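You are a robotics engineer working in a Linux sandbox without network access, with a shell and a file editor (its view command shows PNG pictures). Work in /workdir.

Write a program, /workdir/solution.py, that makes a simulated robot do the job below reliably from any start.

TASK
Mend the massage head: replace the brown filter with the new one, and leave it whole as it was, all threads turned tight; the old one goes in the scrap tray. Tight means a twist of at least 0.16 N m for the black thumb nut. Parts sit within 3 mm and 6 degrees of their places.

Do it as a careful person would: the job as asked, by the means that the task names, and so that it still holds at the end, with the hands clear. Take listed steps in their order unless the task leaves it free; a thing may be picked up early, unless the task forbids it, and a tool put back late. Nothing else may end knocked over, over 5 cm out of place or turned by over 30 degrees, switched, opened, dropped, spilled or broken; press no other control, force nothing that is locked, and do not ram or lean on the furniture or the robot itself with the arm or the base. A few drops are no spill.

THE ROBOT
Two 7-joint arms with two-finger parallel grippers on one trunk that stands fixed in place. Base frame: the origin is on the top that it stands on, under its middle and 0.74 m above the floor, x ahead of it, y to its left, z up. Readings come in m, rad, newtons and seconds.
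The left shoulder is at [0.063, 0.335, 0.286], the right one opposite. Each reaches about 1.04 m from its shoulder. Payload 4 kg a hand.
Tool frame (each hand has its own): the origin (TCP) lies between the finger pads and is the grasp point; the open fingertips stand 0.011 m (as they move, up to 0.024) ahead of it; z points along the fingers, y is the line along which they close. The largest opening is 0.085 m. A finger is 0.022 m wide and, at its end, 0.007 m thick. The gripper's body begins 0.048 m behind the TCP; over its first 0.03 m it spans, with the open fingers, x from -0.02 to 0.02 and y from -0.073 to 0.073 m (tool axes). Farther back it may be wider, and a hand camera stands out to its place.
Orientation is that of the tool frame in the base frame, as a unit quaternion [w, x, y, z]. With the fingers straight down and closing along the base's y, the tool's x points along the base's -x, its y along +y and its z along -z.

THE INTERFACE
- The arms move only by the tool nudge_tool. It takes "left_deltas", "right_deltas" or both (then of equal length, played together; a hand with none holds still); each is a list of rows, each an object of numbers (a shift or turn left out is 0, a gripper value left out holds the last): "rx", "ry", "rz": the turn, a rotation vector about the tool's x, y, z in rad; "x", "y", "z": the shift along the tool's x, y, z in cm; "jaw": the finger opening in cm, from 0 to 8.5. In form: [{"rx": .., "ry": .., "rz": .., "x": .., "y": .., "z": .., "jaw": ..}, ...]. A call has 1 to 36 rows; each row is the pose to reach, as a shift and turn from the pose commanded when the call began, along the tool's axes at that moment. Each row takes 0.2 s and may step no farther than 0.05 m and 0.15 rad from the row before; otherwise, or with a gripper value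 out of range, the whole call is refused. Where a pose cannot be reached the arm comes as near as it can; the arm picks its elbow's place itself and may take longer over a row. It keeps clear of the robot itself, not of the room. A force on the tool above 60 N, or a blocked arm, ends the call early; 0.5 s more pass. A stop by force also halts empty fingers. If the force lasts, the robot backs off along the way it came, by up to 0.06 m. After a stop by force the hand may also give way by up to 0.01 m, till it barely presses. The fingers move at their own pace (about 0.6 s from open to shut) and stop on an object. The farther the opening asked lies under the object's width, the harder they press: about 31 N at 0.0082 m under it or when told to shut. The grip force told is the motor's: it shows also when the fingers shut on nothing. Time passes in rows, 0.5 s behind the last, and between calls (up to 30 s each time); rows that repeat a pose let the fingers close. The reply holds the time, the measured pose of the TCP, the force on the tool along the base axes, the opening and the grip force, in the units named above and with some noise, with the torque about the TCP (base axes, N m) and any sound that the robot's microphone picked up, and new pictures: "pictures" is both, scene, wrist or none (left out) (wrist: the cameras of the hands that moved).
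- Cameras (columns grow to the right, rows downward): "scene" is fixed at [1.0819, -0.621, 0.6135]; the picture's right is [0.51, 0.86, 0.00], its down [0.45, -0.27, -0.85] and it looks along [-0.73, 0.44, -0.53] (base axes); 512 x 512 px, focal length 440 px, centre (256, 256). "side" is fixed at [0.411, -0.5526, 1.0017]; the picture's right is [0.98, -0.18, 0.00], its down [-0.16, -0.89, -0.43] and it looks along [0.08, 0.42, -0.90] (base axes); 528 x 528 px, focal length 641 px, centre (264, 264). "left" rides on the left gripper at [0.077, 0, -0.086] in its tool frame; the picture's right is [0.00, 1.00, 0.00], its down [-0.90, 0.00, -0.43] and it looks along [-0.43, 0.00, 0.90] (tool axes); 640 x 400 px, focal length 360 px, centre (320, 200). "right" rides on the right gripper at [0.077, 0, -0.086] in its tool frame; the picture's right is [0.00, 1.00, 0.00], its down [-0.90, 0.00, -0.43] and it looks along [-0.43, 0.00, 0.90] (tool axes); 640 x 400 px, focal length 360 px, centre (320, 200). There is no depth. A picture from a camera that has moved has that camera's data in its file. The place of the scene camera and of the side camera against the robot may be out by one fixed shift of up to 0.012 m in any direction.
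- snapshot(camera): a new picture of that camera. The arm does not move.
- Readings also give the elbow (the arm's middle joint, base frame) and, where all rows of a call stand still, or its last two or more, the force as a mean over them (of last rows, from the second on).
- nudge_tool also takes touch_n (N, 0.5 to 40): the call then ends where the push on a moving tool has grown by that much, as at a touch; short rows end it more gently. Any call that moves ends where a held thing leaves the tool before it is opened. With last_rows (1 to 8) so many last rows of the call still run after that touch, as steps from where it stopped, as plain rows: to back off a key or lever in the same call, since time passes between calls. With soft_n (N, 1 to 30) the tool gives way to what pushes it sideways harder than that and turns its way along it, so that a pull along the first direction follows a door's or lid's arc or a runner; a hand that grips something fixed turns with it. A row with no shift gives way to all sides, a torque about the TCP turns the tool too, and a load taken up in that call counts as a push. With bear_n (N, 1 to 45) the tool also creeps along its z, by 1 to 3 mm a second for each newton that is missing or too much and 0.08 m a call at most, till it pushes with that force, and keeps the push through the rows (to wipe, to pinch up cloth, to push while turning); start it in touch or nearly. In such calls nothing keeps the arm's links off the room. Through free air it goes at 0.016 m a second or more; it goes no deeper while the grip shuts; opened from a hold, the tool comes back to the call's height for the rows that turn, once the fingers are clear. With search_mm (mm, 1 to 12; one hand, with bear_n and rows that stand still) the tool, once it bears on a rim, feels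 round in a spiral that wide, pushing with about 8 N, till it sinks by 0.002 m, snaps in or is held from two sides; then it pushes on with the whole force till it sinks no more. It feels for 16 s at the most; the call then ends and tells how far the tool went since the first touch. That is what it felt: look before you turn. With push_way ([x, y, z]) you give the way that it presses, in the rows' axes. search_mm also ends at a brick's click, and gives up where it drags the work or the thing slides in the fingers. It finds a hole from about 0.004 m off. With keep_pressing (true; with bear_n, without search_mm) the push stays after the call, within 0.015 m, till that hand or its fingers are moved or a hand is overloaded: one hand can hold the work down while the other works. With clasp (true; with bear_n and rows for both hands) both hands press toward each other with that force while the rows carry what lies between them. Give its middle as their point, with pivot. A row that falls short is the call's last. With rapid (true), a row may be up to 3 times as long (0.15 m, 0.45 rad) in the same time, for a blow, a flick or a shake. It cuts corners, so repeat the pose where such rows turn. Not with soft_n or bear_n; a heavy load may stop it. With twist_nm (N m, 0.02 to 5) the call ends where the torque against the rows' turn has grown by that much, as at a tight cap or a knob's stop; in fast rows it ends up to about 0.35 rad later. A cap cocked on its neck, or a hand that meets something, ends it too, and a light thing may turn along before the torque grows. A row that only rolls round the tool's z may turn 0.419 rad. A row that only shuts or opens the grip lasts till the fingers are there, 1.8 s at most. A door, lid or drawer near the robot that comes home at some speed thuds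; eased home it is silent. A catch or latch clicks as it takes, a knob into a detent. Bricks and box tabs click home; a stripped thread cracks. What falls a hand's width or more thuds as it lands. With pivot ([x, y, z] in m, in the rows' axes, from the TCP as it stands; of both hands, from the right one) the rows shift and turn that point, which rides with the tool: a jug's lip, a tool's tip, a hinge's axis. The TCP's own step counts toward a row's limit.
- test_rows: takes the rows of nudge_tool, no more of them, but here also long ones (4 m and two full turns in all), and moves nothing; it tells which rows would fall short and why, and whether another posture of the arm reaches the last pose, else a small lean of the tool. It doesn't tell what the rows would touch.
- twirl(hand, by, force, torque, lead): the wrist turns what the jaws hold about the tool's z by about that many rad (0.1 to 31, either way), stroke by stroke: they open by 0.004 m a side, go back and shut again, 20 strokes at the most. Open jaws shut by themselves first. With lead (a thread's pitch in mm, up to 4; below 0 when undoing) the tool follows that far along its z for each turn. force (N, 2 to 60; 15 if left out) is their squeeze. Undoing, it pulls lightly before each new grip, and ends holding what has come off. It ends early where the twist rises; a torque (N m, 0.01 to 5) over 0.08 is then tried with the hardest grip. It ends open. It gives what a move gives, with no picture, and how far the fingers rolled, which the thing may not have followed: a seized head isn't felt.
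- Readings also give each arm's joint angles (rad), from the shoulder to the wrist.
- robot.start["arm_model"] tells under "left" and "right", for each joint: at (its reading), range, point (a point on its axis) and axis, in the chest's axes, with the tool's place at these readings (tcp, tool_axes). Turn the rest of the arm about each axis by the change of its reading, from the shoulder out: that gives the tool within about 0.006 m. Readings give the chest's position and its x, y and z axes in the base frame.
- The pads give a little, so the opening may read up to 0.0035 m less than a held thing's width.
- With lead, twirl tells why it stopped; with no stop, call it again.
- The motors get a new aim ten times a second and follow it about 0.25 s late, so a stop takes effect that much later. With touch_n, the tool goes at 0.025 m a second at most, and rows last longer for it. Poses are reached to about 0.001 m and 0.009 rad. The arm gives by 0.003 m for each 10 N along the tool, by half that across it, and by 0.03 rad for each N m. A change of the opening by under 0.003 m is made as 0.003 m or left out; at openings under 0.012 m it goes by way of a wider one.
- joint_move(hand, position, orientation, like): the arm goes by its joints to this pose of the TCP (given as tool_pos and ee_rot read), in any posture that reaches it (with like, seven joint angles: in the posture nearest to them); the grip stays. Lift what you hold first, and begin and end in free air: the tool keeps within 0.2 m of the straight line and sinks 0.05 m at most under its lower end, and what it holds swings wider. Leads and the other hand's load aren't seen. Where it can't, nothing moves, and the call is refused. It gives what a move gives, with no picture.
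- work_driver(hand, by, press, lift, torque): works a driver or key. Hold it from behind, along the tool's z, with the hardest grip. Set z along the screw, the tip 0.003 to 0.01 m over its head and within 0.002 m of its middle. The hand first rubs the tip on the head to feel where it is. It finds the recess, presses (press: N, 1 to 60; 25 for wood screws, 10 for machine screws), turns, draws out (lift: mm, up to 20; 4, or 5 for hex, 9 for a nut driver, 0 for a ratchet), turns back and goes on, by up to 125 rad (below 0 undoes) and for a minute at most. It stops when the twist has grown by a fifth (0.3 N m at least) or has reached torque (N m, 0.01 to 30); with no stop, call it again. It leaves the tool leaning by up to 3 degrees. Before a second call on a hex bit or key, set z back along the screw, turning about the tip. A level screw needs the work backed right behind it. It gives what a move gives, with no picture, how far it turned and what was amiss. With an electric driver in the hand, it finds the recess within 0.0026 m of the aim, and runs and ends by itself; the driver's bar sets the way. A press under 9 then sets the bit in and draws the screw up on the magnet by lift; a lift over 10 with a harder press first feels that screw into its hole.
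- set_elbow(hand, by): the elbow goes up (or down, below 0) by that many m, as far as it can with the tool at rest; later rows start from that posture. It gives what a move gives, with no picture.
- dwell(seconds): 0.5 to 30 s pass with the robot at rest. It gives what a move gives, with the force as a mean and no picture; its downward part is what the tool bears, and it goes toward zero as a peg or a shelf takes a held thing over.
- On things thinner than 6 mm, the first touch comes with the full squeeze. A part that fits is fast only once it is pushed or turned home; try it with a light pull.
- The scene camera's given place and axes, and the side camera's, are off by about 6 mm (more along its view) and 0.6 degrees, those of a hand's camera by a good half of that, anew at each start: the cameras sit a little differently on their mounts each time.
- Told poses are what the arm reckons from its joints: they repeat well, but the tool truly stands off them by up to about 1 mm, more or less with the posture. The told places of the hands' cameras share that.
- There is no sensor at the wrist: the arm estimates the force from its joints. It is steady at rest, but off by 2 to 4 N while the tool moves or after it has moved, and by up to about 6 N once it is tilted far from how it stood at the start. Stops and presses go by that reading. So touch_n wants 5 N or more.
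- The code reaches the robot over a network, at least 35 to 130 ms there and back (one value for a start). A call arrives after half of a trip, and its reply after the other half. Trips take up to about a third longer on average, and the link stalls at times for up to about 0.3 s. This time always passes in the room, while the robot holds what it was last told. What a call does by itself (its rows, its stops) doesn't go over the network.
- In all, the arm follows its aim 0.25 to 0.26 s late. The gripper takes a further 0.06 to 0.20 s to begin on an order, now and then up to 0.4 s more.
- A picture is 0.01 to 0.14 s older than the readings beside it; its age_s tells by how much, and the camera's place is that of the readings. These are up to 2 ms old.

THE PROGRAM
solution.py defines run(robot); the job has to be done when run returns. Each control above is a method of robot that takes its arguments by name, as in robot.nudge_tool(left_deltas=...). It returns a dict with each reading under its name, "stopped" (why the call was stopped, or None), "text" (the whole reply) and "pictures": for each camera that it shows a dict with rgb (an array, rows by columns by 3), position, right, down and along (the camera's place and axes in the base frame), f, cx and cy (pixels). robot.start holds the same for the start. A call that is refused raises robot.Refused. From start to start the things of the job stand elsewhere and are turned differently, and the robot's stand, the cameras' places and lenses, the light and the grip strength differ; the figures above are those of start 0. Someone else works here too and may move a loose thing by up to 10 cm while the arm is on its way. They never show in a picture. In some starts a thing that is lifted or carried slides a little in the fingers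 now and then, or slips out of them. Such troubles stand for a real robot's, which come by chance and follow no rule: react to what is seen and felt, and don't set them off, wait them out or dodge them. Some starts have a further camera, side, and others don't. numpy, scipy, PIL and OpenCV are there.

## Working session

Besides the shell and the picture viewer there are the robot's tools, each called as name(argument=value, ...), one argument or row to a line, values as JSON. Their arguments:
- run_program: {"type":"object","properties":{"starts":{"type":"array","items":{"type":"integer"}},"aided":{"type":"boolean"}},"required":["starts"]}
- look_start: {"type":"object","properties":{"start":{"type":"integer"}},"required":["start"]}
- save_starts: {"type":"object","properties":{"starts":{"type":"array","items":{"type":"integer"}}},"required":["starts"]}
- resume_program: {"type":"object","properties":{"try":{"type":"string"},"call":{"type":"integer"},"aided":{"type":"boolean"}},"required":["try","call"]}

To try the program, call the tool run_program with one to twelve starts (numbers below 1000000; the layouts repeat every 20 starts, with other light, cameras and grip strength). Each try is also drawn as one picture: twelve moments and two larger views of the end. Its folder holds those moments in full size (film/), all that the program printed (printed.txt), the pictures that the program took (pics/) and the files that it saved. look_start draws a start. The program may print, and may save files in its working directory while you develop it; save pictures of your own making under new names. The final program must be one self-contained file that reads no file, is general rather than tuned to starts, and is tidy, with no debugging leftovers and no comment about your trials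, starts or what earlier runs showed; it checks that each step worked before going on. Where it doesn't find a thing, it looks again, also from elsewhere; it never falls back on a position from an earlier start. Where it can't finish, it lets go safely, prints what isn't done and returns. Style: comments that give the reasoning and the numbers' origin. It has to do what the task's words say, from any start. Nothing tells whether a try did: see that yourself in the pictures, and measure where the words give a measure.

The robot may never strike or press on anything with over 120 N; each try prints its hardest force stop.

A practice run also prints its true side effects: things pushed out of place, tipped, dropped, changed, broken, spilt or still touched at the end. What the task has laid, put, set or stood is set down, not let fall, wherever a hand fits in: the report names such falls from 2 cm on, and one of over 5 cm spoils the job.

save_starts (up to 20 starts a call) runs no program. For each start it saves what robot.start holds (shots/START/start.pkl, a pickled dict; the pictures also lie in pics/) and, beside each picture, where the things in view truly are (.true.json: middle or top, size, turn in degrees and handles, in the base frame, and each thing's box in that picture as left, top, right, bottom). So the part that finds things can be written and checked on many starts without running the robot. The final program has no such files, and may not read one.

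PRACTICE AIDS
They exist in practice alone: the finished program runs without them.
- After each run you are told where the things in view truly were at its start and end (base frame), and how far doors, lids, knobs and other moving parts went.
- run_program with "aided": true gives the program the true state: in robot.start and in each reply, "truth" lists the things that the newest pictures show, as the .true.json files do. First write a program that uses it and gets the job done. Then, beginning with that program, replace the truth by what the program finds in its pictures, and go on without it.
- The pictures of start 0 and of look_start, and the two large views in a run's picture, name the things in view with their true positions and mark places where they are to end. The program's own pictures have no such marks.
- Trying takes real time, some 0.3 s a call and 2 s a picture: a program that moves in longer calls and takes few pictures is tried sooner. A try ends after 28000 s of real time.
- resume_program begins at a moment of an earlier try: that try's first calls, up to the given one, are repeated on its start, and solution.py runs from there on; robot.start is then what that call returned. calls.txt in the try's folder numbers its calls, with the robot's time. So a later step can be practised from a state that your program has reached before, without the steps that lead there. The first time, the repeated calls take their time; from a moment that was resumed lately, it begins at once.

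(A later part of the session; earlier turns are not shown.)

View /workdir/tmp/a.png

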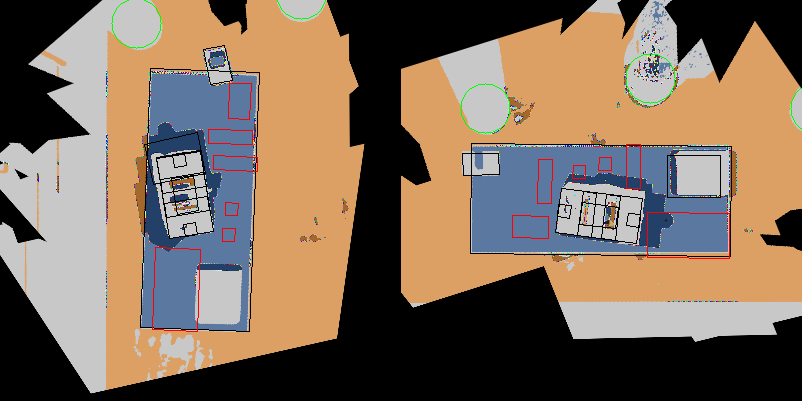

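```bash
cd /workdir && ls && wc -l src/*.py && cat src/10_geometry.py src/20_shapes.py
```

```text
ed.py
lg
lib0.py
mont.py
pics
py
rect.py
runs
shots
solution.py
src
start0
summ.py
tags.py
tmp
vt.py
   62 src/10_geometry.py
  111 src/20_shapes.py
  216 src/30_vision.py
   70 src/40_parts.py
  144 src/50_arm.py
  234 src/60_bench.py
  392 src/70_job.py
   96 src/aided.py
   73 src/aided2.py
  116 src/arm0.py
   75 src/dev.py
 1589 total
from dataclasses import dataclass
from itertools import product

import cv2
import numpy as np
from scipy.spatial.transform import Rotation

PI = np.pi
MM = 0.001
inv = np.linalg.inv
norm = np.linalg.norm


# ---------------------------------------------------------------------------------------------
# Poses: 4 x 4 matrices in the base frame, in metres.

def pose(x=0., y=0., z=0., yaw=0.):
    T = np.eye(4)
    T[:2, :2] = [[np.cos(yaw), -np.sin(yaw)], [np.sin(yaw), np.cos(yaw)]]
    T[:3, 3] = x, y, z
    return T


def turn(x=0., y=0., z=0.):
    T = np.eye(4)
    T[:3, :3] = Rotation.from_rotvec([x, y, z]).as_matrix()
    return T


def wrap(angle, period=2 * PI):
    return (angle + period / 2) % period - period / 2


def yaw_of(T):
    """The heading of the x axis, taken from y so that a lean about y leaves it alone."""
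    up = np.sign(T[2, 2])
    return np.arctan2(-up * T[0, 1], up * T[1, 1])


def rotvec_of(T):
    return Rotation.from_matrix(T[:3, :3]).as_rotvec()


def raised(T, by):
    return pose(z=by) @ T


def at_height(T, z):
    return raised(T, z - T[2, 3])


def apart(A, B):
    """The distance of two poses as seen from above."""
    return norm(A[:2, 3] - B[:2, 3])


def carried(T, points):
    return points @ T[:3, :3].T + T[:3, 3]


DOWN = turn(x=PI)           # fingers straight down, the camera on the side of the heading


# ---------------------------------------------------------------------------------------------
# The parts as boxes and rods. Sizes are given in mm, as measured in rectified pictures.

SPACING = 2 * MM            # between sample points on an edge: about 5 px in a close view


class Box:
    def __init__(self, length, width, bottom, top, x=0, y=0, cut=False):
        self.middle = np.array([x, y, (bottom + top) / 2]) * MM
        self.half = np.array([length, width, top - bottom]) / 2 * MM
        self.cut = cut

    def holds(self, points):
        return (np.abs(points - self.middle) < self.half).all(-1)

    def creases(self):
        """Rows of: a point on an edge, its tangent, the normals of the two faces."""
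        for k in range(3):
            along, a, b = np.roll(np.eye(3), -k, 0)
            count = int(2 * self.half[k] / SPACING)
            for u, v in ((a, b), (a, -b), (-a, b), (-a, -b)):
                for s in (2 * np.arange(count) + 1) / max(count, 1) - 1:
                    yield self.middle + self.half * (u + v + s * along), along, u, v

    def limbs(self, eye):
        return ()


class Rod:
    """A cylinder from `start` to `end` along z or, if level, along y at that height."""

    def __init__(self, diameter, start, end, x=0, level=None, cut=False):
        middle = (start + end) / 2 * MM
        self.place = (pose(x * MM, 0, middle) if level is None
                      else pose(x * MM, middle, level * MM) @ turn(x=PI / 2))
        self.radius, self.half, self.cut = diameter / 2 * MM, (end - start) / 2 * MM, cut

    def holds(self, points):
        x, y, z = np.moveaxis(carried(inv(self.place), points), -1, 0)
        return (np.abs(z) < self.half) & (x * x + y * y < self.radius ** 2)

    def _radial(self, angle):
        return self.place[:3, :2] @ [np.cos(angle), np.sin(angle)]

    def creases(self):
        axis, middle = self.place[:3, 2:].T
        for angle in np.arange(0, 2 * PI, 0.7 * SPACING / self.radius):
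            out = self._radial(angle)
            for end in (axis, -axis):
                yield middle + self.radius * out + self.half * end, np.cross(axis, out), out, end

    def limbs(self, eye):
        """Like creases, for the two lines along which the mantle turns away from the eye."""
        axis, middle = self.place[:3, 2:].T
        x, y, _ = carried(inv(self.place), eye)
        if self.cut or np.hypot(x, y) <= self.radius:
            return
        for side in (1, -1):
            out = self._radial(np.arctan2(y, x) + side * np.arccos(self.radius / np.hypot(x, y)))
            for s in np.arange(SPACING / 2 - self.half, self.half, 0.7 * SPACING):
                yield middle + self.radius * out + s * axis, axis, out, out


class Shape:
    """Solids added or cut away in their order."""

    def __init__(self, *solids):
        self.solids = solids
        rows = np.array([row for solid in solids for row in solid.creases()])
        # Of four probes round a true edge one or three lie in the material; two mean a flat face.
        probes = [self.holds(rows[:, 0] + 0.2 * MM * (a * rows[:, 2] + b * rows[:, 3]))
                  for a in (1, -1) for b in (1, -1)]
        self.creases = rows[np.sum(probes, 0) % 2 == 1]
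        self.low, self.high = self.creases[:, 0].min(0), self.creases[:, 0].max(0)

    def holds(self, points):
        inside = np.zeros(points.shape[:-1], bool)
        for solid in self.solids:
            inside[solid.holds(points)] = not solid.cut
        return inside

    def hides(self, rays):
        """Which rays (rows of points) pass through the material."""
        near = ((rays > self.low) & (rays < self.high)).all(-1)
        near[near] = self.holds(rays[near])
        return near.any(-1)

    def edges(self, eye):
        limbs = np.reshape([row for solid in self.solids for row in solid.limbs(eye)], (-1, 4, 3))
        rows = np.concatenate([self.creases, limbs])
        return rows[:, 0], rows[:, 1]


# Each origin lies in the middle of the underside, the roller's on its axle.
BOARD = Shape(Box(519, 219, 7.5, 8))                                # its blue top
HOUSING = Shape(
    Box(163, 90, 0, 52), Box(116, 74, 8, 52, cut=True),
    *(Box(9.5, 8, 42.5, 52, x, y, cut=True) for x in (-24, 24) for y in (-41, 41)),  # axle slots
    Box(81.4, 53, 8, 15), Box(75.4, 47, 8, 15, cut=True),           # rim round the filter
    *(Rod(5.8, 52, 69.4, x) for x in (-70, 70)))                    # studs
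FRAME = Shape(
    Box(164, 90, 0, 5), Box(116.4, 74.4, 0, 5, cut=True),
    *(Box(79, 7.5, 5, 17.5, y=y) for y in (-41, 41)),               # rails
    *(Rod(8, 0, 5, x, cut=True) for x in (-70, 70)))
NUT = Shape(Rod(16, 0, 8), Rod(25.6, 8, 20), Rod(6.4, 0, 20, cut=True))
ROLLER = Shape(Rod(28, -34, 34, level=0), Rod(7.7, 34, 44.2, level=0), Rod(7.7, -44.2, -34, level=0))
FILTER = Shape(Box(72, 43.7, 0, 7.1), Box(11.7, 27.3, 7.1, 21.6))
# Of the mirroring tray only the rim and the floor show dependable edges.
TRAY = Shape(Box(107, 83, 22, 23.5), Box(104.5, 79.5, 22, 23.5, cut=True), Box(96.5, 71, 3, 4))
```

```bash
cd /workdir && cat src/30_vision.py src/40_parts.py
```

```text
# ---------------------------------------------------------------------------------------------
# Pictures, and fitting the shapes to their edges.

TIP = 23.5 * MM             # the fingertips ahead of the TCP at openings up to 4 cm
FAINT = 0.02                # gradient of the faintest edge that counts, ten times the grain's
RAY = np.r_[0.7, 1.5, np.arange(2.5, 110, 2.5)] * MM    # steps thinner than the thinnest wall

PLAIN, GROUND, BLUE, BROWN, GREEN = range(5)


class View:
    """A picture with its camera's pose; `mount` corrects the pose that the robot tells."""

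    def __init__(self, picture, mount=np.eye(4)):
        self.rgb = np.asarray(picture['rgb'], np.float32)
        self.f = picture['f']
        self.centre = np.array([picture['cx'], picture['cy']]) - 0.5
        self.told = pose(*picture['position'])
        axes = np.transpose([picture[name] for name in ('right', 'down', 'along')])
        self.told[:3, :3] = Rotation.from_matrix(axes).as_matrix()
        self.camera = self.told @ mount
        self.clear = np.pad(np.ones(np.subtract(self.rgb.shape[:2], 8), np.float32), 4)
        # The square root gives edges on the black nuts as much weight as those on bright metal.
        self.tone = cv2.GaussianBlur(np.sqrt(self.rgb / 255), (0, 0), 0.7)
        gy, gx = np.gradient(self.tone, axis=(0, 1))
        xx, yy, xy = (gx * gx).sum(2), (gy * gy).sum(2), (gx * gy).sum(2)
        # Cosine and sine of twice the gradient's direction, fading out where there is no edge.
        self.grain = np.dstack([xx - yy, 2 * xy]) / (xx + yy + FAINT ** 2)[..., None]
        # Log(red / blue) is -0.3 on the board, 0.15 on grey and green and 0.65 on the wood, and
        # the rollers' surplus of green is 0.2; the limits lie midway, beyond any colour cast.
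        red, green, blue = np.moveaxis(2 * np.log(self.tone + 0.01), 2, 0)
        cold, warm = red - blue < -0.08, red - blue > 0.45
        plain = ~cold & ~warm
        self.colours = np.float32(np.dstack(
            [plain, ~plain, cold, warm, plain & (green - (red + blue) / 2 > 0.11)]))

    def mask_fingers(self, tool, opening):
        """Blanks out each finger: its pad, and the links that spread to the gripper's body."""
        tool = tool @ pose(z=-0.0125 * (opening / 0.085) ** 3)     # open fingers draw back
        inner = opening / 2 / MM
        pad = [(11.5, inner + y, z) for y in (-0.5, 9) for z in (24, -15)]
        link = [(7.5, inner + 13, 13), (7.5, inner + 4, 13), (14, inner + 3, -25),
                (14, inner + 19, -15), (14, inner + 19, -25)]
        lever = [(20, inner + 3, -16), (20, inner + 18, -16), (20, 6, -60), (20, 22, -60)]
        outer = [(15, inner + 19, -19), (15, inner + 32, -19), (15, 73, -50), (15, 22, -60)]
        for side in (1, -1):
            for corners in (pad, link, lever, outer):
                points = np.array([(s * x, side * y, z) for x, y, z in corners for s in (1, -1)])
                outline = self.project(carried(tool, points * MM)).astype(np.int32)
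                cv2.fillConvexPoly(self.clear, cv2.convexHull(outline), 0)

    def project(self, points, camera=None):
        local = carried(inv(self.camera if camera is None else camera), points)
        return self.centre + self.f * local[..., :2] / np.maximum(local[..., 2:], 0.01)

    def edges(self, bodies, others):
        """The points on the bodies' edges that this view can see, and their normals in it."""
        eye = self.camera[:3, 3]
        found = [(T, *shape.edges(carried(inv(T), eye))) for shape, T in bodies]
        points = np.concatenate([carried(T, p) for T, p, _ in found])
        tangents = np.concatenate([t @ T[:3, :3].T for T, _, t in found])
        toward = (eye - points) / norm(eye - points, axis=1, keepdims=True)
        # An edge that points at the eye shrinks to a dot and has no direction.
        seen = (sample(self.clear, self.project(points)) > 0.99) & (
            np.abs((toward * tangents).sum(1)) < 0.94)
        for shape, T in [*bodies, *others]:
            rays = points[seen, None] + toward[seen, None] * RAY[:, None]
            seen[seen] = ~shape.hides(carried(inv(T), rays))
        points, tangents = points[seen], tangents[seen]
        du, dv = (self.project(points + 0.1 * MM * tangents) - self.project(points)).T
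        return points, np.c_[-dv, du] / np.hypot(du, dv)[:, None]

    def alignment(self, pixels, normals):
        """From 1 where the picture has a clear edge with that normal to -1 where one crosses."""
        nx, ny = normals.T
        return (sample(self.grain, pixels) * np.c_[nx * nx - ny * ny, 2 * nx * ny]).sum(-1)

    def match(self, pixels, normals, reach):
        """How far along each normal the likeliest edge lies (px); NaN where there is none."""
        steps = np.arange(-reach - 1, reach + 1.1, 0.5)
        line = pixels[:, None] + normals[:, None] * steps[:, None]
        aside = normals[:, None, ::-1] * [1, -1]
        profile = np.mean([sample(self.tone, line + k * aside) for k in (-1.5, 0, 1.5)], 0)
        slope = norm(profile[:, 2:] - profile[:, :-2], axis=2)
        before, here, after = slope[:, :-2], slope[:, 1:-1], slope[:, 2:]
        peak = (here > before) & (here >= after) & (here > FAINT)
        where = steps[2:-2] + 0.25 * (after - before) / np.maximum(2 * here - before - after, 1e-6)
        best = np.argmax(peak * np.sqrt(here) * np.exp(-(steps[2:-2] / reach) ** 2), 1)
        return np.where(peak.any(1), where[np.arange(len(best)), best], np.nan)


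def sample(image, pixels):
    grid = pixels.astype(np.float32).reshape(len(pixels), -1, 2)
    values = cv2.remap(image, grid, None, cv2.INTER_LINEAR)
    return values.reshape(pixels.shape[:-1] + image.shape[2:])


def plan(views, middle, reach, cell):
    """The colours that any view shows on a level square round `middle`; rows run along its x."""
    ticks = cell * np.arange(-round(reach / cell), round(reach / cell) + 1)
    points = carried(middle, np.stack(np.meshgrid(ticks, ticks, [0], indexing='ij'), -1)[:, :, 0])
    return points, np.max([sample(view.colours * view.clear[..., None], view.project(points))
                           for view in views], 0)


def lookalikes(views, pattern, middle, reach):
    """Up to four level poses round `middle` that match a colour pattern, best first.

    The pattern lists rectangles (colour, length, width in mm), each inside the one before. The
    worst filled of them gives the score, which is halved if the first colour goes on outside.
    """
    first, length, width = pattern[0]
    cell = max(2.5, length / 50)
    points, colours = plan(views, middle, reach, cell * MM)
    layers = [(first, length + 8 * cell, width + 8 * cell), *pattern]
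    half = int(np.hypot(length, width) / 2 / cell) + 6
    x, y = np.mgrid[-half:half + 1, -half:half + 1] * cell
    yaws, scores, found = np.arange(0, PI, PI / 36), [], []
    for cos, sin in zip(np.cos(yaws), np.sin(yaws)):
        areas = [(np.abs(cos * x + sin * y) < a / 2) & (np.abs(cos * y - sin * x) < b / 2)
                 for _, a, b in layers]
        rings = [area & ~hole for area, hole in zip(areas, areas[1:] + [np.False_])]
        outside, *filled = [cv2.filter2D(colours[..., layer[0]], -1, ring / ring.sum())
                            for layer, ring in zip(layers, rings)]
        scores.append(np.min(filled, 0) * (1 - outside / 2))
    scores = np.array(scores)
    while scores.max() > 0.25 and len(found) < 4:
        k, i, j = np.unravel_index(scores.argmax(), scores.shape)
        found.append(pose(*points[i, j], yaws[k] + yaw_of(middle)))
        scores[:, norm(points - points[i, j], axis=2) < 0.7 * width * MM] = 0
    return found


def moved(motion, bodies):
    return [(shape, motion @ T) for shape, T in bodies]


def twist(p):
    return pose(*p[:3]) @ turn(*p[3:])


def sweep(view, bodies, others, about, spans):
    """Tries a grid of motions and returns the one that lays the most edges along the picture's.

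    `spans` bounds three shifts and three turns along the axes of the pose `about`. The grid is
    so fine that an edge moves about 2 px from one try to the next.
    """
    step = 2 * norm(view.camera[:3, 3] - about[:3, 3]) / view.f
    lever = max(norm(T[:3, 3] - about[:3, 3]) + 0.7 * norm(shape.high) for shape, T in bodies)
    ticks = [size * np.arange(-round(span / size), round(span / size) + 1)
             for span, size in zip(spans, [step] * 3 + [1.5 * step / lever] * 3)]
    shifts, turns = (np.stack(np.meshgrid(*t), -1).reshape(-1, 3) for t in (ticks[:3], ticks[3:]))
    shifts = shifts @ about[:3, :3].T
    best, best_score = np.eye(4), 0
    for angles in turns:
        motion = about @ turn(*angles) @ inv(about)
        points, normals = view.edges(moved(motion, bodies), others)
        if len(points) < 10:
            continue
        thin = slice(None, None, len(points) // 300 + 1)
        points, normals = points[thin], normals[thin]
        scores = view.alignment(view.project(points + shifts[:, None]), normals).mean(1)
        if scores.max() > best_score:
            best, best_score = pose(*shifts[scores.argmax()]) @ motion, scores.max()
    return best


def refine(views, bodies, others, about, spans, mount_spans=np.zeros(6)):
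    """Draws the bodies' edges onto the nearest ones in the views by least squares.

    Returns the bodies' motion, the share of their edges that then lie on one in
    the pictures, and a correction of the camera's mount if `mount_spans` sets that free.
    """
    scale = np.r_[spans, mount_spans]
    free = np.flatnonzero(scale)

    def unpack(x):
        p = np.zeros(12)
        p[free] = x * scale[free]
        return about @ twist(p[:6]) @ inv(about), twist(p[6:])

    def pixels(x):
        motion, mount = unpack(x)
        return [view.project(carried(motion, points), view.camera @ mount)
                for view, points, _ in seen]

    def across(x):
        return np.concatenate([(at * normals).sum(1) for at, (*_, normals) in zip(pixels(x), seen)])

    def misses(x, reach):
        return np.concatenate([view.match(at, normals, reach)
                               for at, (view, _, normals) in zip(pixels(x), seen)])

    seen = [(view, *view.edges(bodies, others)) for view in views]
    seen = [entry for entry in seen if len(entry[1]) >= 10]
    if not seen:
        return np.eye(4), 0., np.eye(4)
    x = np.zeros(len(free))
    for reach in (5, 3, 2, 2):
        goal = across(x) + misses(x, reach)
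        found = np.isfinite(goal)
        J = np.transpose([(across(x + 1e-3 * e) - across(x))[found] for e in np.eye(len(x))]) / 1e-3
        for _ in range(4):
            error = (goal - across(x))[found]
            # Neighbouring points err together, so all of them count as 50 that are good to
            # 0.3 px, against the spans as standard deviations. Far misses count ever less.
            weighted = J.T * 50 / len(goal) / 0.3 ** 2 / (1 + (4 * error / reach) ** 2)
            x += np.linalg.solve(weighted @ J + np.eye(len(x)), weighted @ error - x)
    # The parts' edges are rounded by about 0.5 mm, which is more than a pixel from close by.
    slack = max(1, 0.5 * MM * views[0].f / norm(views[0].camera[:3, 3] - about[:3, 3]))
    aligned = np.concatenate([view.alignment(at, normals)
                              for at, (view, _, normals) in zip(pixels(x), seen)])
    motion, mount = unpack(x)
    return motion, np.mean((np.abs(misses(x, 2)) < slack) & (aligned > 0.3)), mount


# ---------------------------------------------------------------------------------------------
# The things on the bench: how they look, where they sit and how they are gripped.

KNOB = 26 * MM              # a thumb nut across its flats
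LEANS = np.radians([0, 10, -10, 20, -20, 30, -30, 45, -45])


@dataclass(eq=False)
class Part:
    name: str
    shape: Shape
    pattern: list               # its colours from above, see `lookalikes`
    face: float                 # the height of that pattern over its origin
    turns: tuple = (1, 1, 1)    # its axes about which a turn can be seen
    holds: list = ()            # (pose of the fingertips on it, its width there), best first
    seat: np.ndarray = None     # its place in the housing
    entry: float = 0.           # how far above that place it starts to be guided
    ride: float = 0.            # the height of its origin over what it lies on
    pose: np.ndarray = None
    spot: np.ndarray = None     # the place kept free for laying it aside
    seated: bool = False
    sure: bool = False          # whether `pose` is good to a few mm, or only where to search

    @property
    def body(self):
        return self.shape, self.pose

    @property
    def twins(self):
        """The turns about its upright axis that leave it as it is."""
        return [pose(yaw=yaw) for yaw in np.arange(0, 2 * PI, PI if self.turns[2] else PI / 6)]

    def spans(self, shift, yaw, rise=0., tilt=0.):
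        return np.r_[shift, shift, rise, np.multiply(self.turns, (tilt, tilt, yaw))]

    def grips(self):
        """Yields (drawback, tool pose on the part, width), also with the hand leaning."""
        for (place, width), twin, lean in product(self.holds, self.twins, LEANS):
            tips = raised(place @ twin, 11 * MM * abs(np.sin(lean)))    # their corner dips
            yield (10 * abs(lean) + 4 * (width != self.holds[0][1]),
                   tips @ DOWN @ turn(y=lean) @ pose(z=-TIP), width)


def hold(height, width, y=0., yaw=0.):
    return pose(0, y * MM, height * MM, yaw), width * MM


def make_nut(x):
    # The fingertips stay 6 mm over the frame, so the pads cover the whole knob.
    return Part('thumb nut', NUT, [(PLAIN, 24, 24)], 14 * MM, (1, 1, 0), [hold(6, KNOB / MM)],
                pose(x * MM, 0, 57 * MM), 7 * MM, seated=True)


def make_frame():
    return Part('frame', FRAME, [(PLAIN, 164, 90), (GROUND, 116, 70)], 5 * MM, (1, 1, 1),
                [hold(6, 8, y) for y in (41, -41)], pose(z=52 * MM), 18 * MM, seated=True)


def make_roller(x):
    # The fingertips pass the widest line by 8 mm and stay 6 mm over what the roller lies on.
    return Part('roller', ROLLER, [(GREEN, 28, 68)], 0, (1, 0, 1), [hold(-8, 28, yaw=PI / 2)],
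                pose(x * MM, 0, 46.5 * MM), 10 * MM, 14 * MM, seated=True)


def make_filter(name, colour, seated):
    # By its tab, 3 mm over the pleats: across it, or end to end where the arm needs that.
    return Part(name, FILTER, [(colour, 72, 44), (BLUE, 11, 26)], 12 * MM, (1, 1, 1),
                [hold(11, 12, yaw=PI / 2), hold(11, 28)], pose(z=8 * MM), 7 * MM, seated=seated)
```

```bash
cd /workdir && cat src/50_arm.py src/60_bench.py
```

```text
# ---------------------------------------------------------------------------------------------
# One arm.

class Setback(Exception):
    """A step went wrong in a way that may be mended by doing it again."""


class Stuck(Exception):
    """The job cannot go on."""


class Arm:
    def __init__(self, robot, hand):
        self.robot, self.hand, self.reply = robot, hand, robot.start
        models, chest = robot.start['arm_model'], np.array(robot.start['chest position'])
        model = models[hand]
        self.zero, self.axes = np.array(model['at']), np.array(model['axis'])
        self.points = model['point'] + chest
        self.home = pose(*(model['tcp'] + chest))
        self.home[:3, :3] = np.transpose(model['tool_axes'])
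        self.shoulder = pose(*self.points[0, :2], self.points[1, 2])
        # The robot's upright parts on the table: the feet of both arms, and the pole between.
        self.posts = np.array([m['point'][0] + chest for m in models.values()] + [chest])[:, :2]
        self.aim = self.tool            # rows count from the pose last commanded, so keep it

    def read(self, name):
        return np.array(self.reply[f'{self.hand}_{name}'])

    @property
    def tool(self):
        T = pose(*self.read('tool_pos'))
        T[:3, :3] = Rotation.from_quat(np.roll(self.read('ee_rot'), -1)).as_matrix()
        return T

    def bearing(self, T):
        return np.arctan2(*(T - self.shoulder)[1::-1, 3])

    def wrist(self, T):
        """How far the last joint is from the middle of its range, with the tool at T."""
        return wrap(yaw_of(T) - self.bearing(T))

    def reaches(self, T, margin=0.):
        """Whether T is in reach and clear of the robot's own posts.

        By the arm's model the wrist lies 0.31 m behind the TCP, the elbow's range lets it come
        0.245 to 0.73 m from the shoulder, and the last joint turns 3.05 rad either way.
        """
        # Wrist, TCP, camera and both knuckles, each with the room it needs from a post's axis.
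        hand = carried(T, np.array([(0, 0, -0.31), (0, 0, 0), (0.06, 0, -0.09),
                                    (0, 0.04, -0.05), (0, -0.04, -0.05)]))
        room = norm(hand[:, :2] - self.posts[:, None], axis=2) - [0.14, 0.09, 0.11, 0.11, 0.11]
        return (0.255 + margin < norm(hand[0] - self.shoulder[:3, 3]) < 0.725 - margin
                and T[2, 2] < 0 and abs(self.wrist(T)) < 2.7 and room.min() > margin)

    def posture(self, T):
        """Joint angles near T with the elbow straight up, which leaves the wrist the most room."""
        sense = self.axes[0, 2]
        angles = np.array([sense * self.bearing(T), 0.5, 0, 1.6, 0, 1.0, sense * self.wrist(T)])
        for _ in range(30):
            link, columns = np.eye(4), []
            for point, axis, angle in zip(self.points, self.axes, angles - self.zero):
                columns.append((carried(link, point), link[:3, :3] @ axis))
                link = link @ pose(*point) @ turn(*axis * angle) @ pose(*-point)
            now = link @ self.home
            J = np.array([[*np.cross(a, now[:3, 3] - p), *0.3 * a] for p, a in columns]).T
            J[:, 2] = 0
            miss = np.r_[T[:3, 3] - now[:3, 3], 0.3 * rotvec_of(T @ inv(now))]
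            step = J.T @ np.linalg.solve(J @ J.T + 1e-4 * np.eye(6), miss)
            angles += step / max(1, np.abs(step).max() / 0.4)
        return angles

    def rise(self, bearing, wrist):
        """Draws in above all that stands on the table, then swings round to that bearing."""
        def perch(bearing, wrist):
            return at_height(self.shoulder, 0.42) @ pose(yaw=bearing) @ pose(0.4, yaw=wrist) @ DOWN

        self.play(self.path([perch(self.bearing(self.aim), self.wrist(self.aim))], 0.04))
        T = perch(bearing, wrist)
        self.reply = self.robot.joint_move(
            hand=self.hand, position=T[:3, 3].tolist(), like=self.posture(T).tolist(),
            orientation=np.roll(Rotation.from_matrix(T[:3, :3]).as_quat(), 1).tolist())
        self.aim = self.tool if self.reply['stopped'] else T

    def play(self, poses, openings=None, **options):
        """One call through the poses, with openings by row; returns why it stopped, if it did."""
        rows = []
        for i, T in enumerate(poses):
            step = inv(self.aim) @ T
            values = np.r_[100 * step[:3, 3], rotvec_of(step)].tolist()
            rows.append(dict(zip(('x', 'y', 'z', 'rx', 'ry', 'rz'), values)))
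            if openings and i in openings:
                rows[i]['jaw'] = 100 * float(openings[i])
        self.reply = self.robot.nudge_tool(**{f'{self.hand}_deltas': rows}, **options)
        miss = inv(poses[-1]) @ self.tool
        stopped = self.reply['stopped']
        if 'bear_n' in options and not stopped:
            # The press leaves the commanded pose deeper than the tool, by 0.3 mm a newton.
            self.aim = self.tool @ pose(z=0.3 * MM * options['bear_n'])
        elif stopped or norm(miss[:3, 3]) > 5 * MM or norm(rotvec_of(miss)) > 0.05:
            self.aim, stopped = self.tool, stopped or 'the arm fell short'
        else:
            self.aim = poses[-1]
        return stopped

    def path(self, goals, step):
        """Rows along straight lines; the wrist turns through its middle, never past its ends."""
        poses = [self.aim]
        for goal in goals:
            start = poses[-1]
            spin = self.wrist(goal) + self.bearing(goal) - self.wrist(start) - self.bearing(start)
            lean = rotvec_of(inv(start) @ pose(yaw=-spin) @ goal)
            shift = goal[:3, 3] - start[:3, 3]
            count = int(max(norm(shift) / step, (abs(spin) + norm(lean)) / 0.14)) + 1
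            for share in np.arange(1, count + 1) / count:
                poses.append(pose(yaw=share * spin) @ start @ turn(*share * lean))
                poses[-1][:3, 3] = start[:3, 3] + share * shift
        return poses[1:]

    def move(self, *goals, opening=None, step=0.04):
        """Moves through free air; meeting anything there is a setback."""
        poses = self.path(goals, step)
        for first in range(0, len(poses), 36):
            stopped = self.play(poses[first:first + 36], opening and {0: opening})
            if stopped:
                raise Setback(stopped)

    def feel(self, goal):
        """Creeps toward the goal; tells whether it touched something on the way."""
        return self.play(self.path([goal], 4 * MM), touch_n=6)

    def jaws(self, opening):
        self.play([self.aim], {0: opening})

    def rolled(self, goal, step):
        """Rows to a goal that differs by a turn about the fingers and at most a few mm."""
        angle = self.wrist(self.aim) - self.wrist(goal)
        count = int(abs(angle) / step) + 1
        rise = goal[2, 3] - self.aim[2, 3]
        # The first row takes up any sideways offset, as only a pure roll may turn this fast.
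        return [raised(goal, -left * rise) @ pose(yaw=-left * angle)
                for left in np.linspace(1, 0, count + 1)]



# ---------------------------------------------------------------------------------------------
# What is where, kept up to date with the working hand's camera.

BOARD_TOP = 8 * MM
TRAVEL = 0.135              # TCP height at which a held part passes 1 cm over the whole head
SURE = 0.55                 # share of edges that confirms a pose; a true one has about 0.8
CAMERA = pose(0.077, 0, -0.086)     # in the tool frame, from the robot's description
REST = {'left': 0.2, 'right': -1.0}     # bearings at which an idle arm is out of the other's way


class Bench:
    def __init__(self, robot):
        self.robot = robot
        self.arm = None
        self.mount = np.eye(4)
        # The part in the hand, the tool's pose on it, and its width between the pads.
        self.held = self.grip = self.width = None
        self.overview = []
        self.board = Part('board', BOARD, [(BLUE, 520, 220)], BOARD_TOP)
        self.housing = Part('massage head', HOUSING, [(PLAIN, 164, 90)], 45 * MM)
        self.tray = Part('scrap tray', TRAY, [(PLAIN, 106, 82)], 20 * MM)
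        self.nuts = [make_nut(x) for x in (-70, 70)]
        self.frame = make_frame()
        self.rollers = [make_roller(x) for x in (-24, 24)]
        self.old = make_filter('brown filter', BROWN, True)
        self.new = make_filter('new filter', PLAIN, False)
        self.parts = [self.board, self.housing, self.tray, *self.nuts, self.frame, *self.rollers,
                      self.old, self.new]
        for part in self.parts:
            part.pose, part.sure = part.seat if part.seated else np.eye(4), part.seated

    def group(self, part):
        """The part and what moves with it."""
        return [part] + [p for p in self.parts if p.seated and part is self.housing]

    def bodies(self, part, T):
        return moved(T @ inv(part.pose), [p.body for p in self.group(part)])

    def others(self, part):
        return [p.body for p in self.parts if p not in self.group(part)
                and p.sure and (self.housing.sure or not p.seated)]

    def note(self, part, T):
        for member, (_, place) in zip(self.group(part), self.bodies(part, T)):
            member.pose = place
        part.sure = True

    def resting(self, part, T):
        """T made level and brought down onto the board or the table."""
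        over_board = (np.abs((inv(self.board.pose) @ T)[:2, 3]) < BOARD.high[:2]).all()
        return pose(*T[:2, 3], BOARD_TOP * over_board + part.ride, yaw_of(T))

    def possible(self, part, T):
        """Whether the part can be at T: not where its like is, nor inside another thing."""
        points = carried(T, part.shape.creases[:, 0])
        return all(shape.holds(carried(inv(place), points)).mean() < 0.2
                   and (shape is not part.shape or apart(T, place) > 0.015)
                   for shape, place in self.others(part) if shape is not BOARD)

    # Looking.

    def picture(self):
        arm = self.arm
        view = View(self.robot.snapshot(camera=arm.hand)['pictures'][arm.hand], self.mount)
        view.mask_fingers(arm.tool, arm.read('grip_width'))
        if self.held:
            self.held.pose = arm.tool @ inv(self.grip)
        return view

    def fly(self, T, opening=None):
        """Goes up, across and down to T."""
        arm = self.arm
        arm.move(at_height(arm.aim, max(arm.aim[2, 3], TRAVEL)),
                 at_height(T, max(T[2, 3], TRAVEL)), T, opening=opening)

    def viewpoint(self, target, height, heading):
        """The tool pose from which the camera, aslant by 25 degrees, has the target mid-picture."""
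        T = pose(*target[:3, 3], heading) @ pose(0.42 * height, 0, height) @ DOWN @ inv(CAMERA)
        return at_height(T, max(T[2, 3], TRAVEL))

    def look_at(self, target, height, earlier=()):
        """A picture from as near that viewpoint as the arm gets, and away from earlier views."""
        arm, options = self.arm, []
        for wrist in np.linspace(-2.4, 2.4, 13):
            ideal = self.viewpoint(target, height, arm.bearing(target) + wrist)
            for x, y in product(np.linspace(-0.24, 0.24, 13), repeat=2):
                T = ideal @ pose(x, y)
                effort = abs(arm.wrist(T) - arm.wrist(arm.aim)) + 0.5 * abs(arm.wrist(T))
                repeats = sum(apart(T @ CAMERA, view.camera) < 0.1 for view in earlier)
                options.append((np.hypot(x, y) + 0.015 * effort + repeats, T))
        options.sort(key=lambda option: option[0])
        T = next((T for _, T in options if arm.reaches(T, 0.015)), None)
        if T is None:
            raise Setback('there is no view of that place within reach')
        self.fly(T, None if self.held else 0.085)
        return self.picture()

    def fit(self, view, part, T, spans, fine_spans=0, about=None):
        """The part's best pose within the spans of T, and the share of edges that confirm it."""
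        about = T if about is None else about
        others = self.others(part)
        rough = sweep(view, self.bodies(part, T), others, about, spans)
        fine, share, _ = refine([view], self.bodies(part, rough @ T), others, rough @ about,
                                np.add(spans, fine_spans))
        return fine @ rough @ T, share

    def confirm(self, view, part, shift=8 * MM, yaw=0.06):
        """Corrects the pose of a part that should be about where it was."""
        T, share = self.fit(view, part, part.pose, part.spans(shift, yaw))
        part.sure = share > SURE
        if not part.sure:
            raise Setback(f'the {part.name} is not where it was expected')
        self.note(part, T)

    def detect(self, views, part, middle, reach):
        """Searches wide views by colour, then tells the part from its lookalikes by its edges."""
        level = pose(*middle[:2, 3], BOARD_TOP + part.ride + part.face)
        best = 0.8 * SURE               # a hint is enough, as a close look follows
        for view in views:
            for T in lookalikes([view], part.pattern, level, reach):
                if best < 0.75 and sample(view.clear, view.project(T[None, :3, 3])) > 0.99:
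                    T, share = self.fit(view, part, self.resting(part, T), part.spans(0.016, 0.15),
                                        part.spans(0, 0, 5 * MM))
                    T = self.resting(part, T)
                    if share > best and self.possible(part, T):
                        self.note(part, T)
                        best = share
        return part.sure

    def examine(self, part):
        """Finds a part's height and tilt too, from two close views."""
        views = []
        for _ in range(2):
            views.append(self.look_at(raised(part.pose, part.face), 0.19, views))
        level = [self.fit(view, part, part.pose, part.spans(0.012, 0.1))[0] for view in views]
        # Each view fixes a ray to the part; it lies where the two rays pass closest.
        eyes = [view.camera[:3, 3] for view in views]
        rays = [T[:3, 3] - eye for T, eye in zip(level, eyes)]
        along = np.linalg.lstsq(np.c_[rays[0], -rays[1]], eyes[1] - eyes[0], rcond=None)[0][0]
        middle = pose(*(along - 1) * rays[0]) @ level[0]
        fits = []
        for x, y in product(*[(0, -0.2, 0.2)[:1 + 2 * shows] for shows in part.turns[:2]]):
            T = middle @ turn(x, y)
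            motion, share, _ = refine(views, self.bodies(part, T), self.others(part), T,
                                      part.spans(5 * MM, 0.1, 5 * MM, 0.2))
            fits.append((motion @ T, share))
        T, share = max(fits, key=lambda fit: fit[1])
        flat = self.resting(part, T)
        if abs(T[2, 3] - flat[2, 3]) < 2.5 * MM and T[2, 2] > np.cos(0.06):
            T = flat
        self.note(part, T)
        part.sure = share > SURE
        return part.sure

    def find(self, part):
        """Makes sure of a part's pose, searching from more and more places if need be."""
        views, last = [], part.pose
        for height, reach in ((0.3, 0.16), (0.3, 0.25), (0.4, 0.4), (0.4, 0.5)):
            if not part.sure:
                views.append(self.look_at(at_height(last, 0), height, views))
                if self.detect(views[-1:], part, last, reach):
                    self.examine(part)
        if not part.sure:
            self.note(part, last)
            part.sure = False
            if not (self.detect(self.scan(), part, self.board.pose, 0.45) and self.examine(part)):
                raise Stuck(f'the {part.name} cannot be found')

    # Getting to know the bench.

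    def scan(self):
        """Three overlapping pictures along the board."""
        self.overview = [self.look_at(self.board.pose @ pose(x), 0.35) for x in (0, 0.18, -0.18)]
        return self.overview

    def survey(self):
        """Finds the board, gives the work to the arm that suits it and finds the things on it."""
        arms = [Arm(self.robot, hand) for hand in REST]
        cameras = self.robot.start['pictures']
        views = [View(picture) for picture in cameras.values()]
        for bearings in (None, (0.2, -1.0), (-0.6, -0.4), (0.4, 0.4)):
            if bearings:                # not in sight yet: clear the view and look round
                for arm, bearing in zip(arms, bearings):
                    arm.rise(bearing, 0.)
                views = [View(self.robot.snapshot(camera=name)['pictures'][name])
                         for name in cameras]
            found = lookalikes(views, self.board.pattern, pose(0.4, 0, BOARD_TOP), 0.75)
            if found:
                break
        else:
            raise Stuck('the board cannot be found')
        self.board.pose = at_height(found[0], 0)
        # An upright hand works from 0.25 to 0.7 m from its shoulder; the middle suits it best.
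        self.arm, idle = sorted(arms, key=lambda arm: abs(apart(arm.shoulder, found[0]) - 0.45))
        idle.rise(REST[idle.hand], np.clip(idle.wrist(idle.aim), -2.4, 2.4))
        self.arm.rise(self.arm.bearing(found[0]), 0.)
        if not self.detect(self.scan(), self.housing, self.board.pose, 0.3):
            self.overview.append(self.look_at(self.board.pose, 0.4, self.overview))
            if not self.detect(self.overview[-1:], self.housing, self.board.pose, 0.4):
                raise Stuck('the massage head cannot be found')
        self.calibrate()
        for view in self.overview:
            view.camera = view.told @ self.mount
        T = at_height(lookalikes(self.overview, self.board.pattern, found[0], 0.45)[0], 0)
        for view in self.overview:
            T = self.fit(view, self.board, T, self.board.spans(0.02, 0.06))[0]
        self.note(self.board, T)
        for part in (self.tray, self.new):
            if not self.detect(self.overview, part, self.board.pose, 0.4):
                self.find(part)

    def calibrate(self):
        """Learns how the hand camera truly sits, from four views of the head all round it."""
        head, views, places = self.housing, [], []
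        for wrist, aside in ((-PI / 2, 0), (0, 0.05), (0, -0.05), (PI / 2, 0)):
            heading = self.arm.bearing(head.pose) + wrist
            self.fly(self.viewpoint(self.frame.pose, 0.17, heading) @ pose(y=aside))
            views.append(self.picture())
            places.append(self.fit(views[-1], head, head.pose, head.spans(0.014, 0.02, 5 * MM))[0])
        # A camera shifted by d on its mount shows the head shifted by -d along the camera's axes.
        A = np.vstack([np.c_[np.eye(3, 2), -view.camera[:3, :3]] for view in views])
        b = np.concatenate([raised(T, -BOARD_TOP)[:3, 3] for T in places])
        x, y, *shift = np.linalg.lstsq(A, b, rcond=None)[0]
        for view in views:
            view.camera = view.camera @ pose(*shift)
        T = pose(x, y, BOARD_TOP, yaw_of(places[0]))
        motion, share, rest = refine(views, self.bodies(head, T), [], T, head.spans(5 * MM, 0.05),
                                     [3 * MM] * 3 + [0.006] * 3)
        if share < SURE:
            raise Setback('the views of the massage head disagree')
        self.mount = self.mount @ pose(*shift) @ rest
        self.note(head, motion @ T)
```

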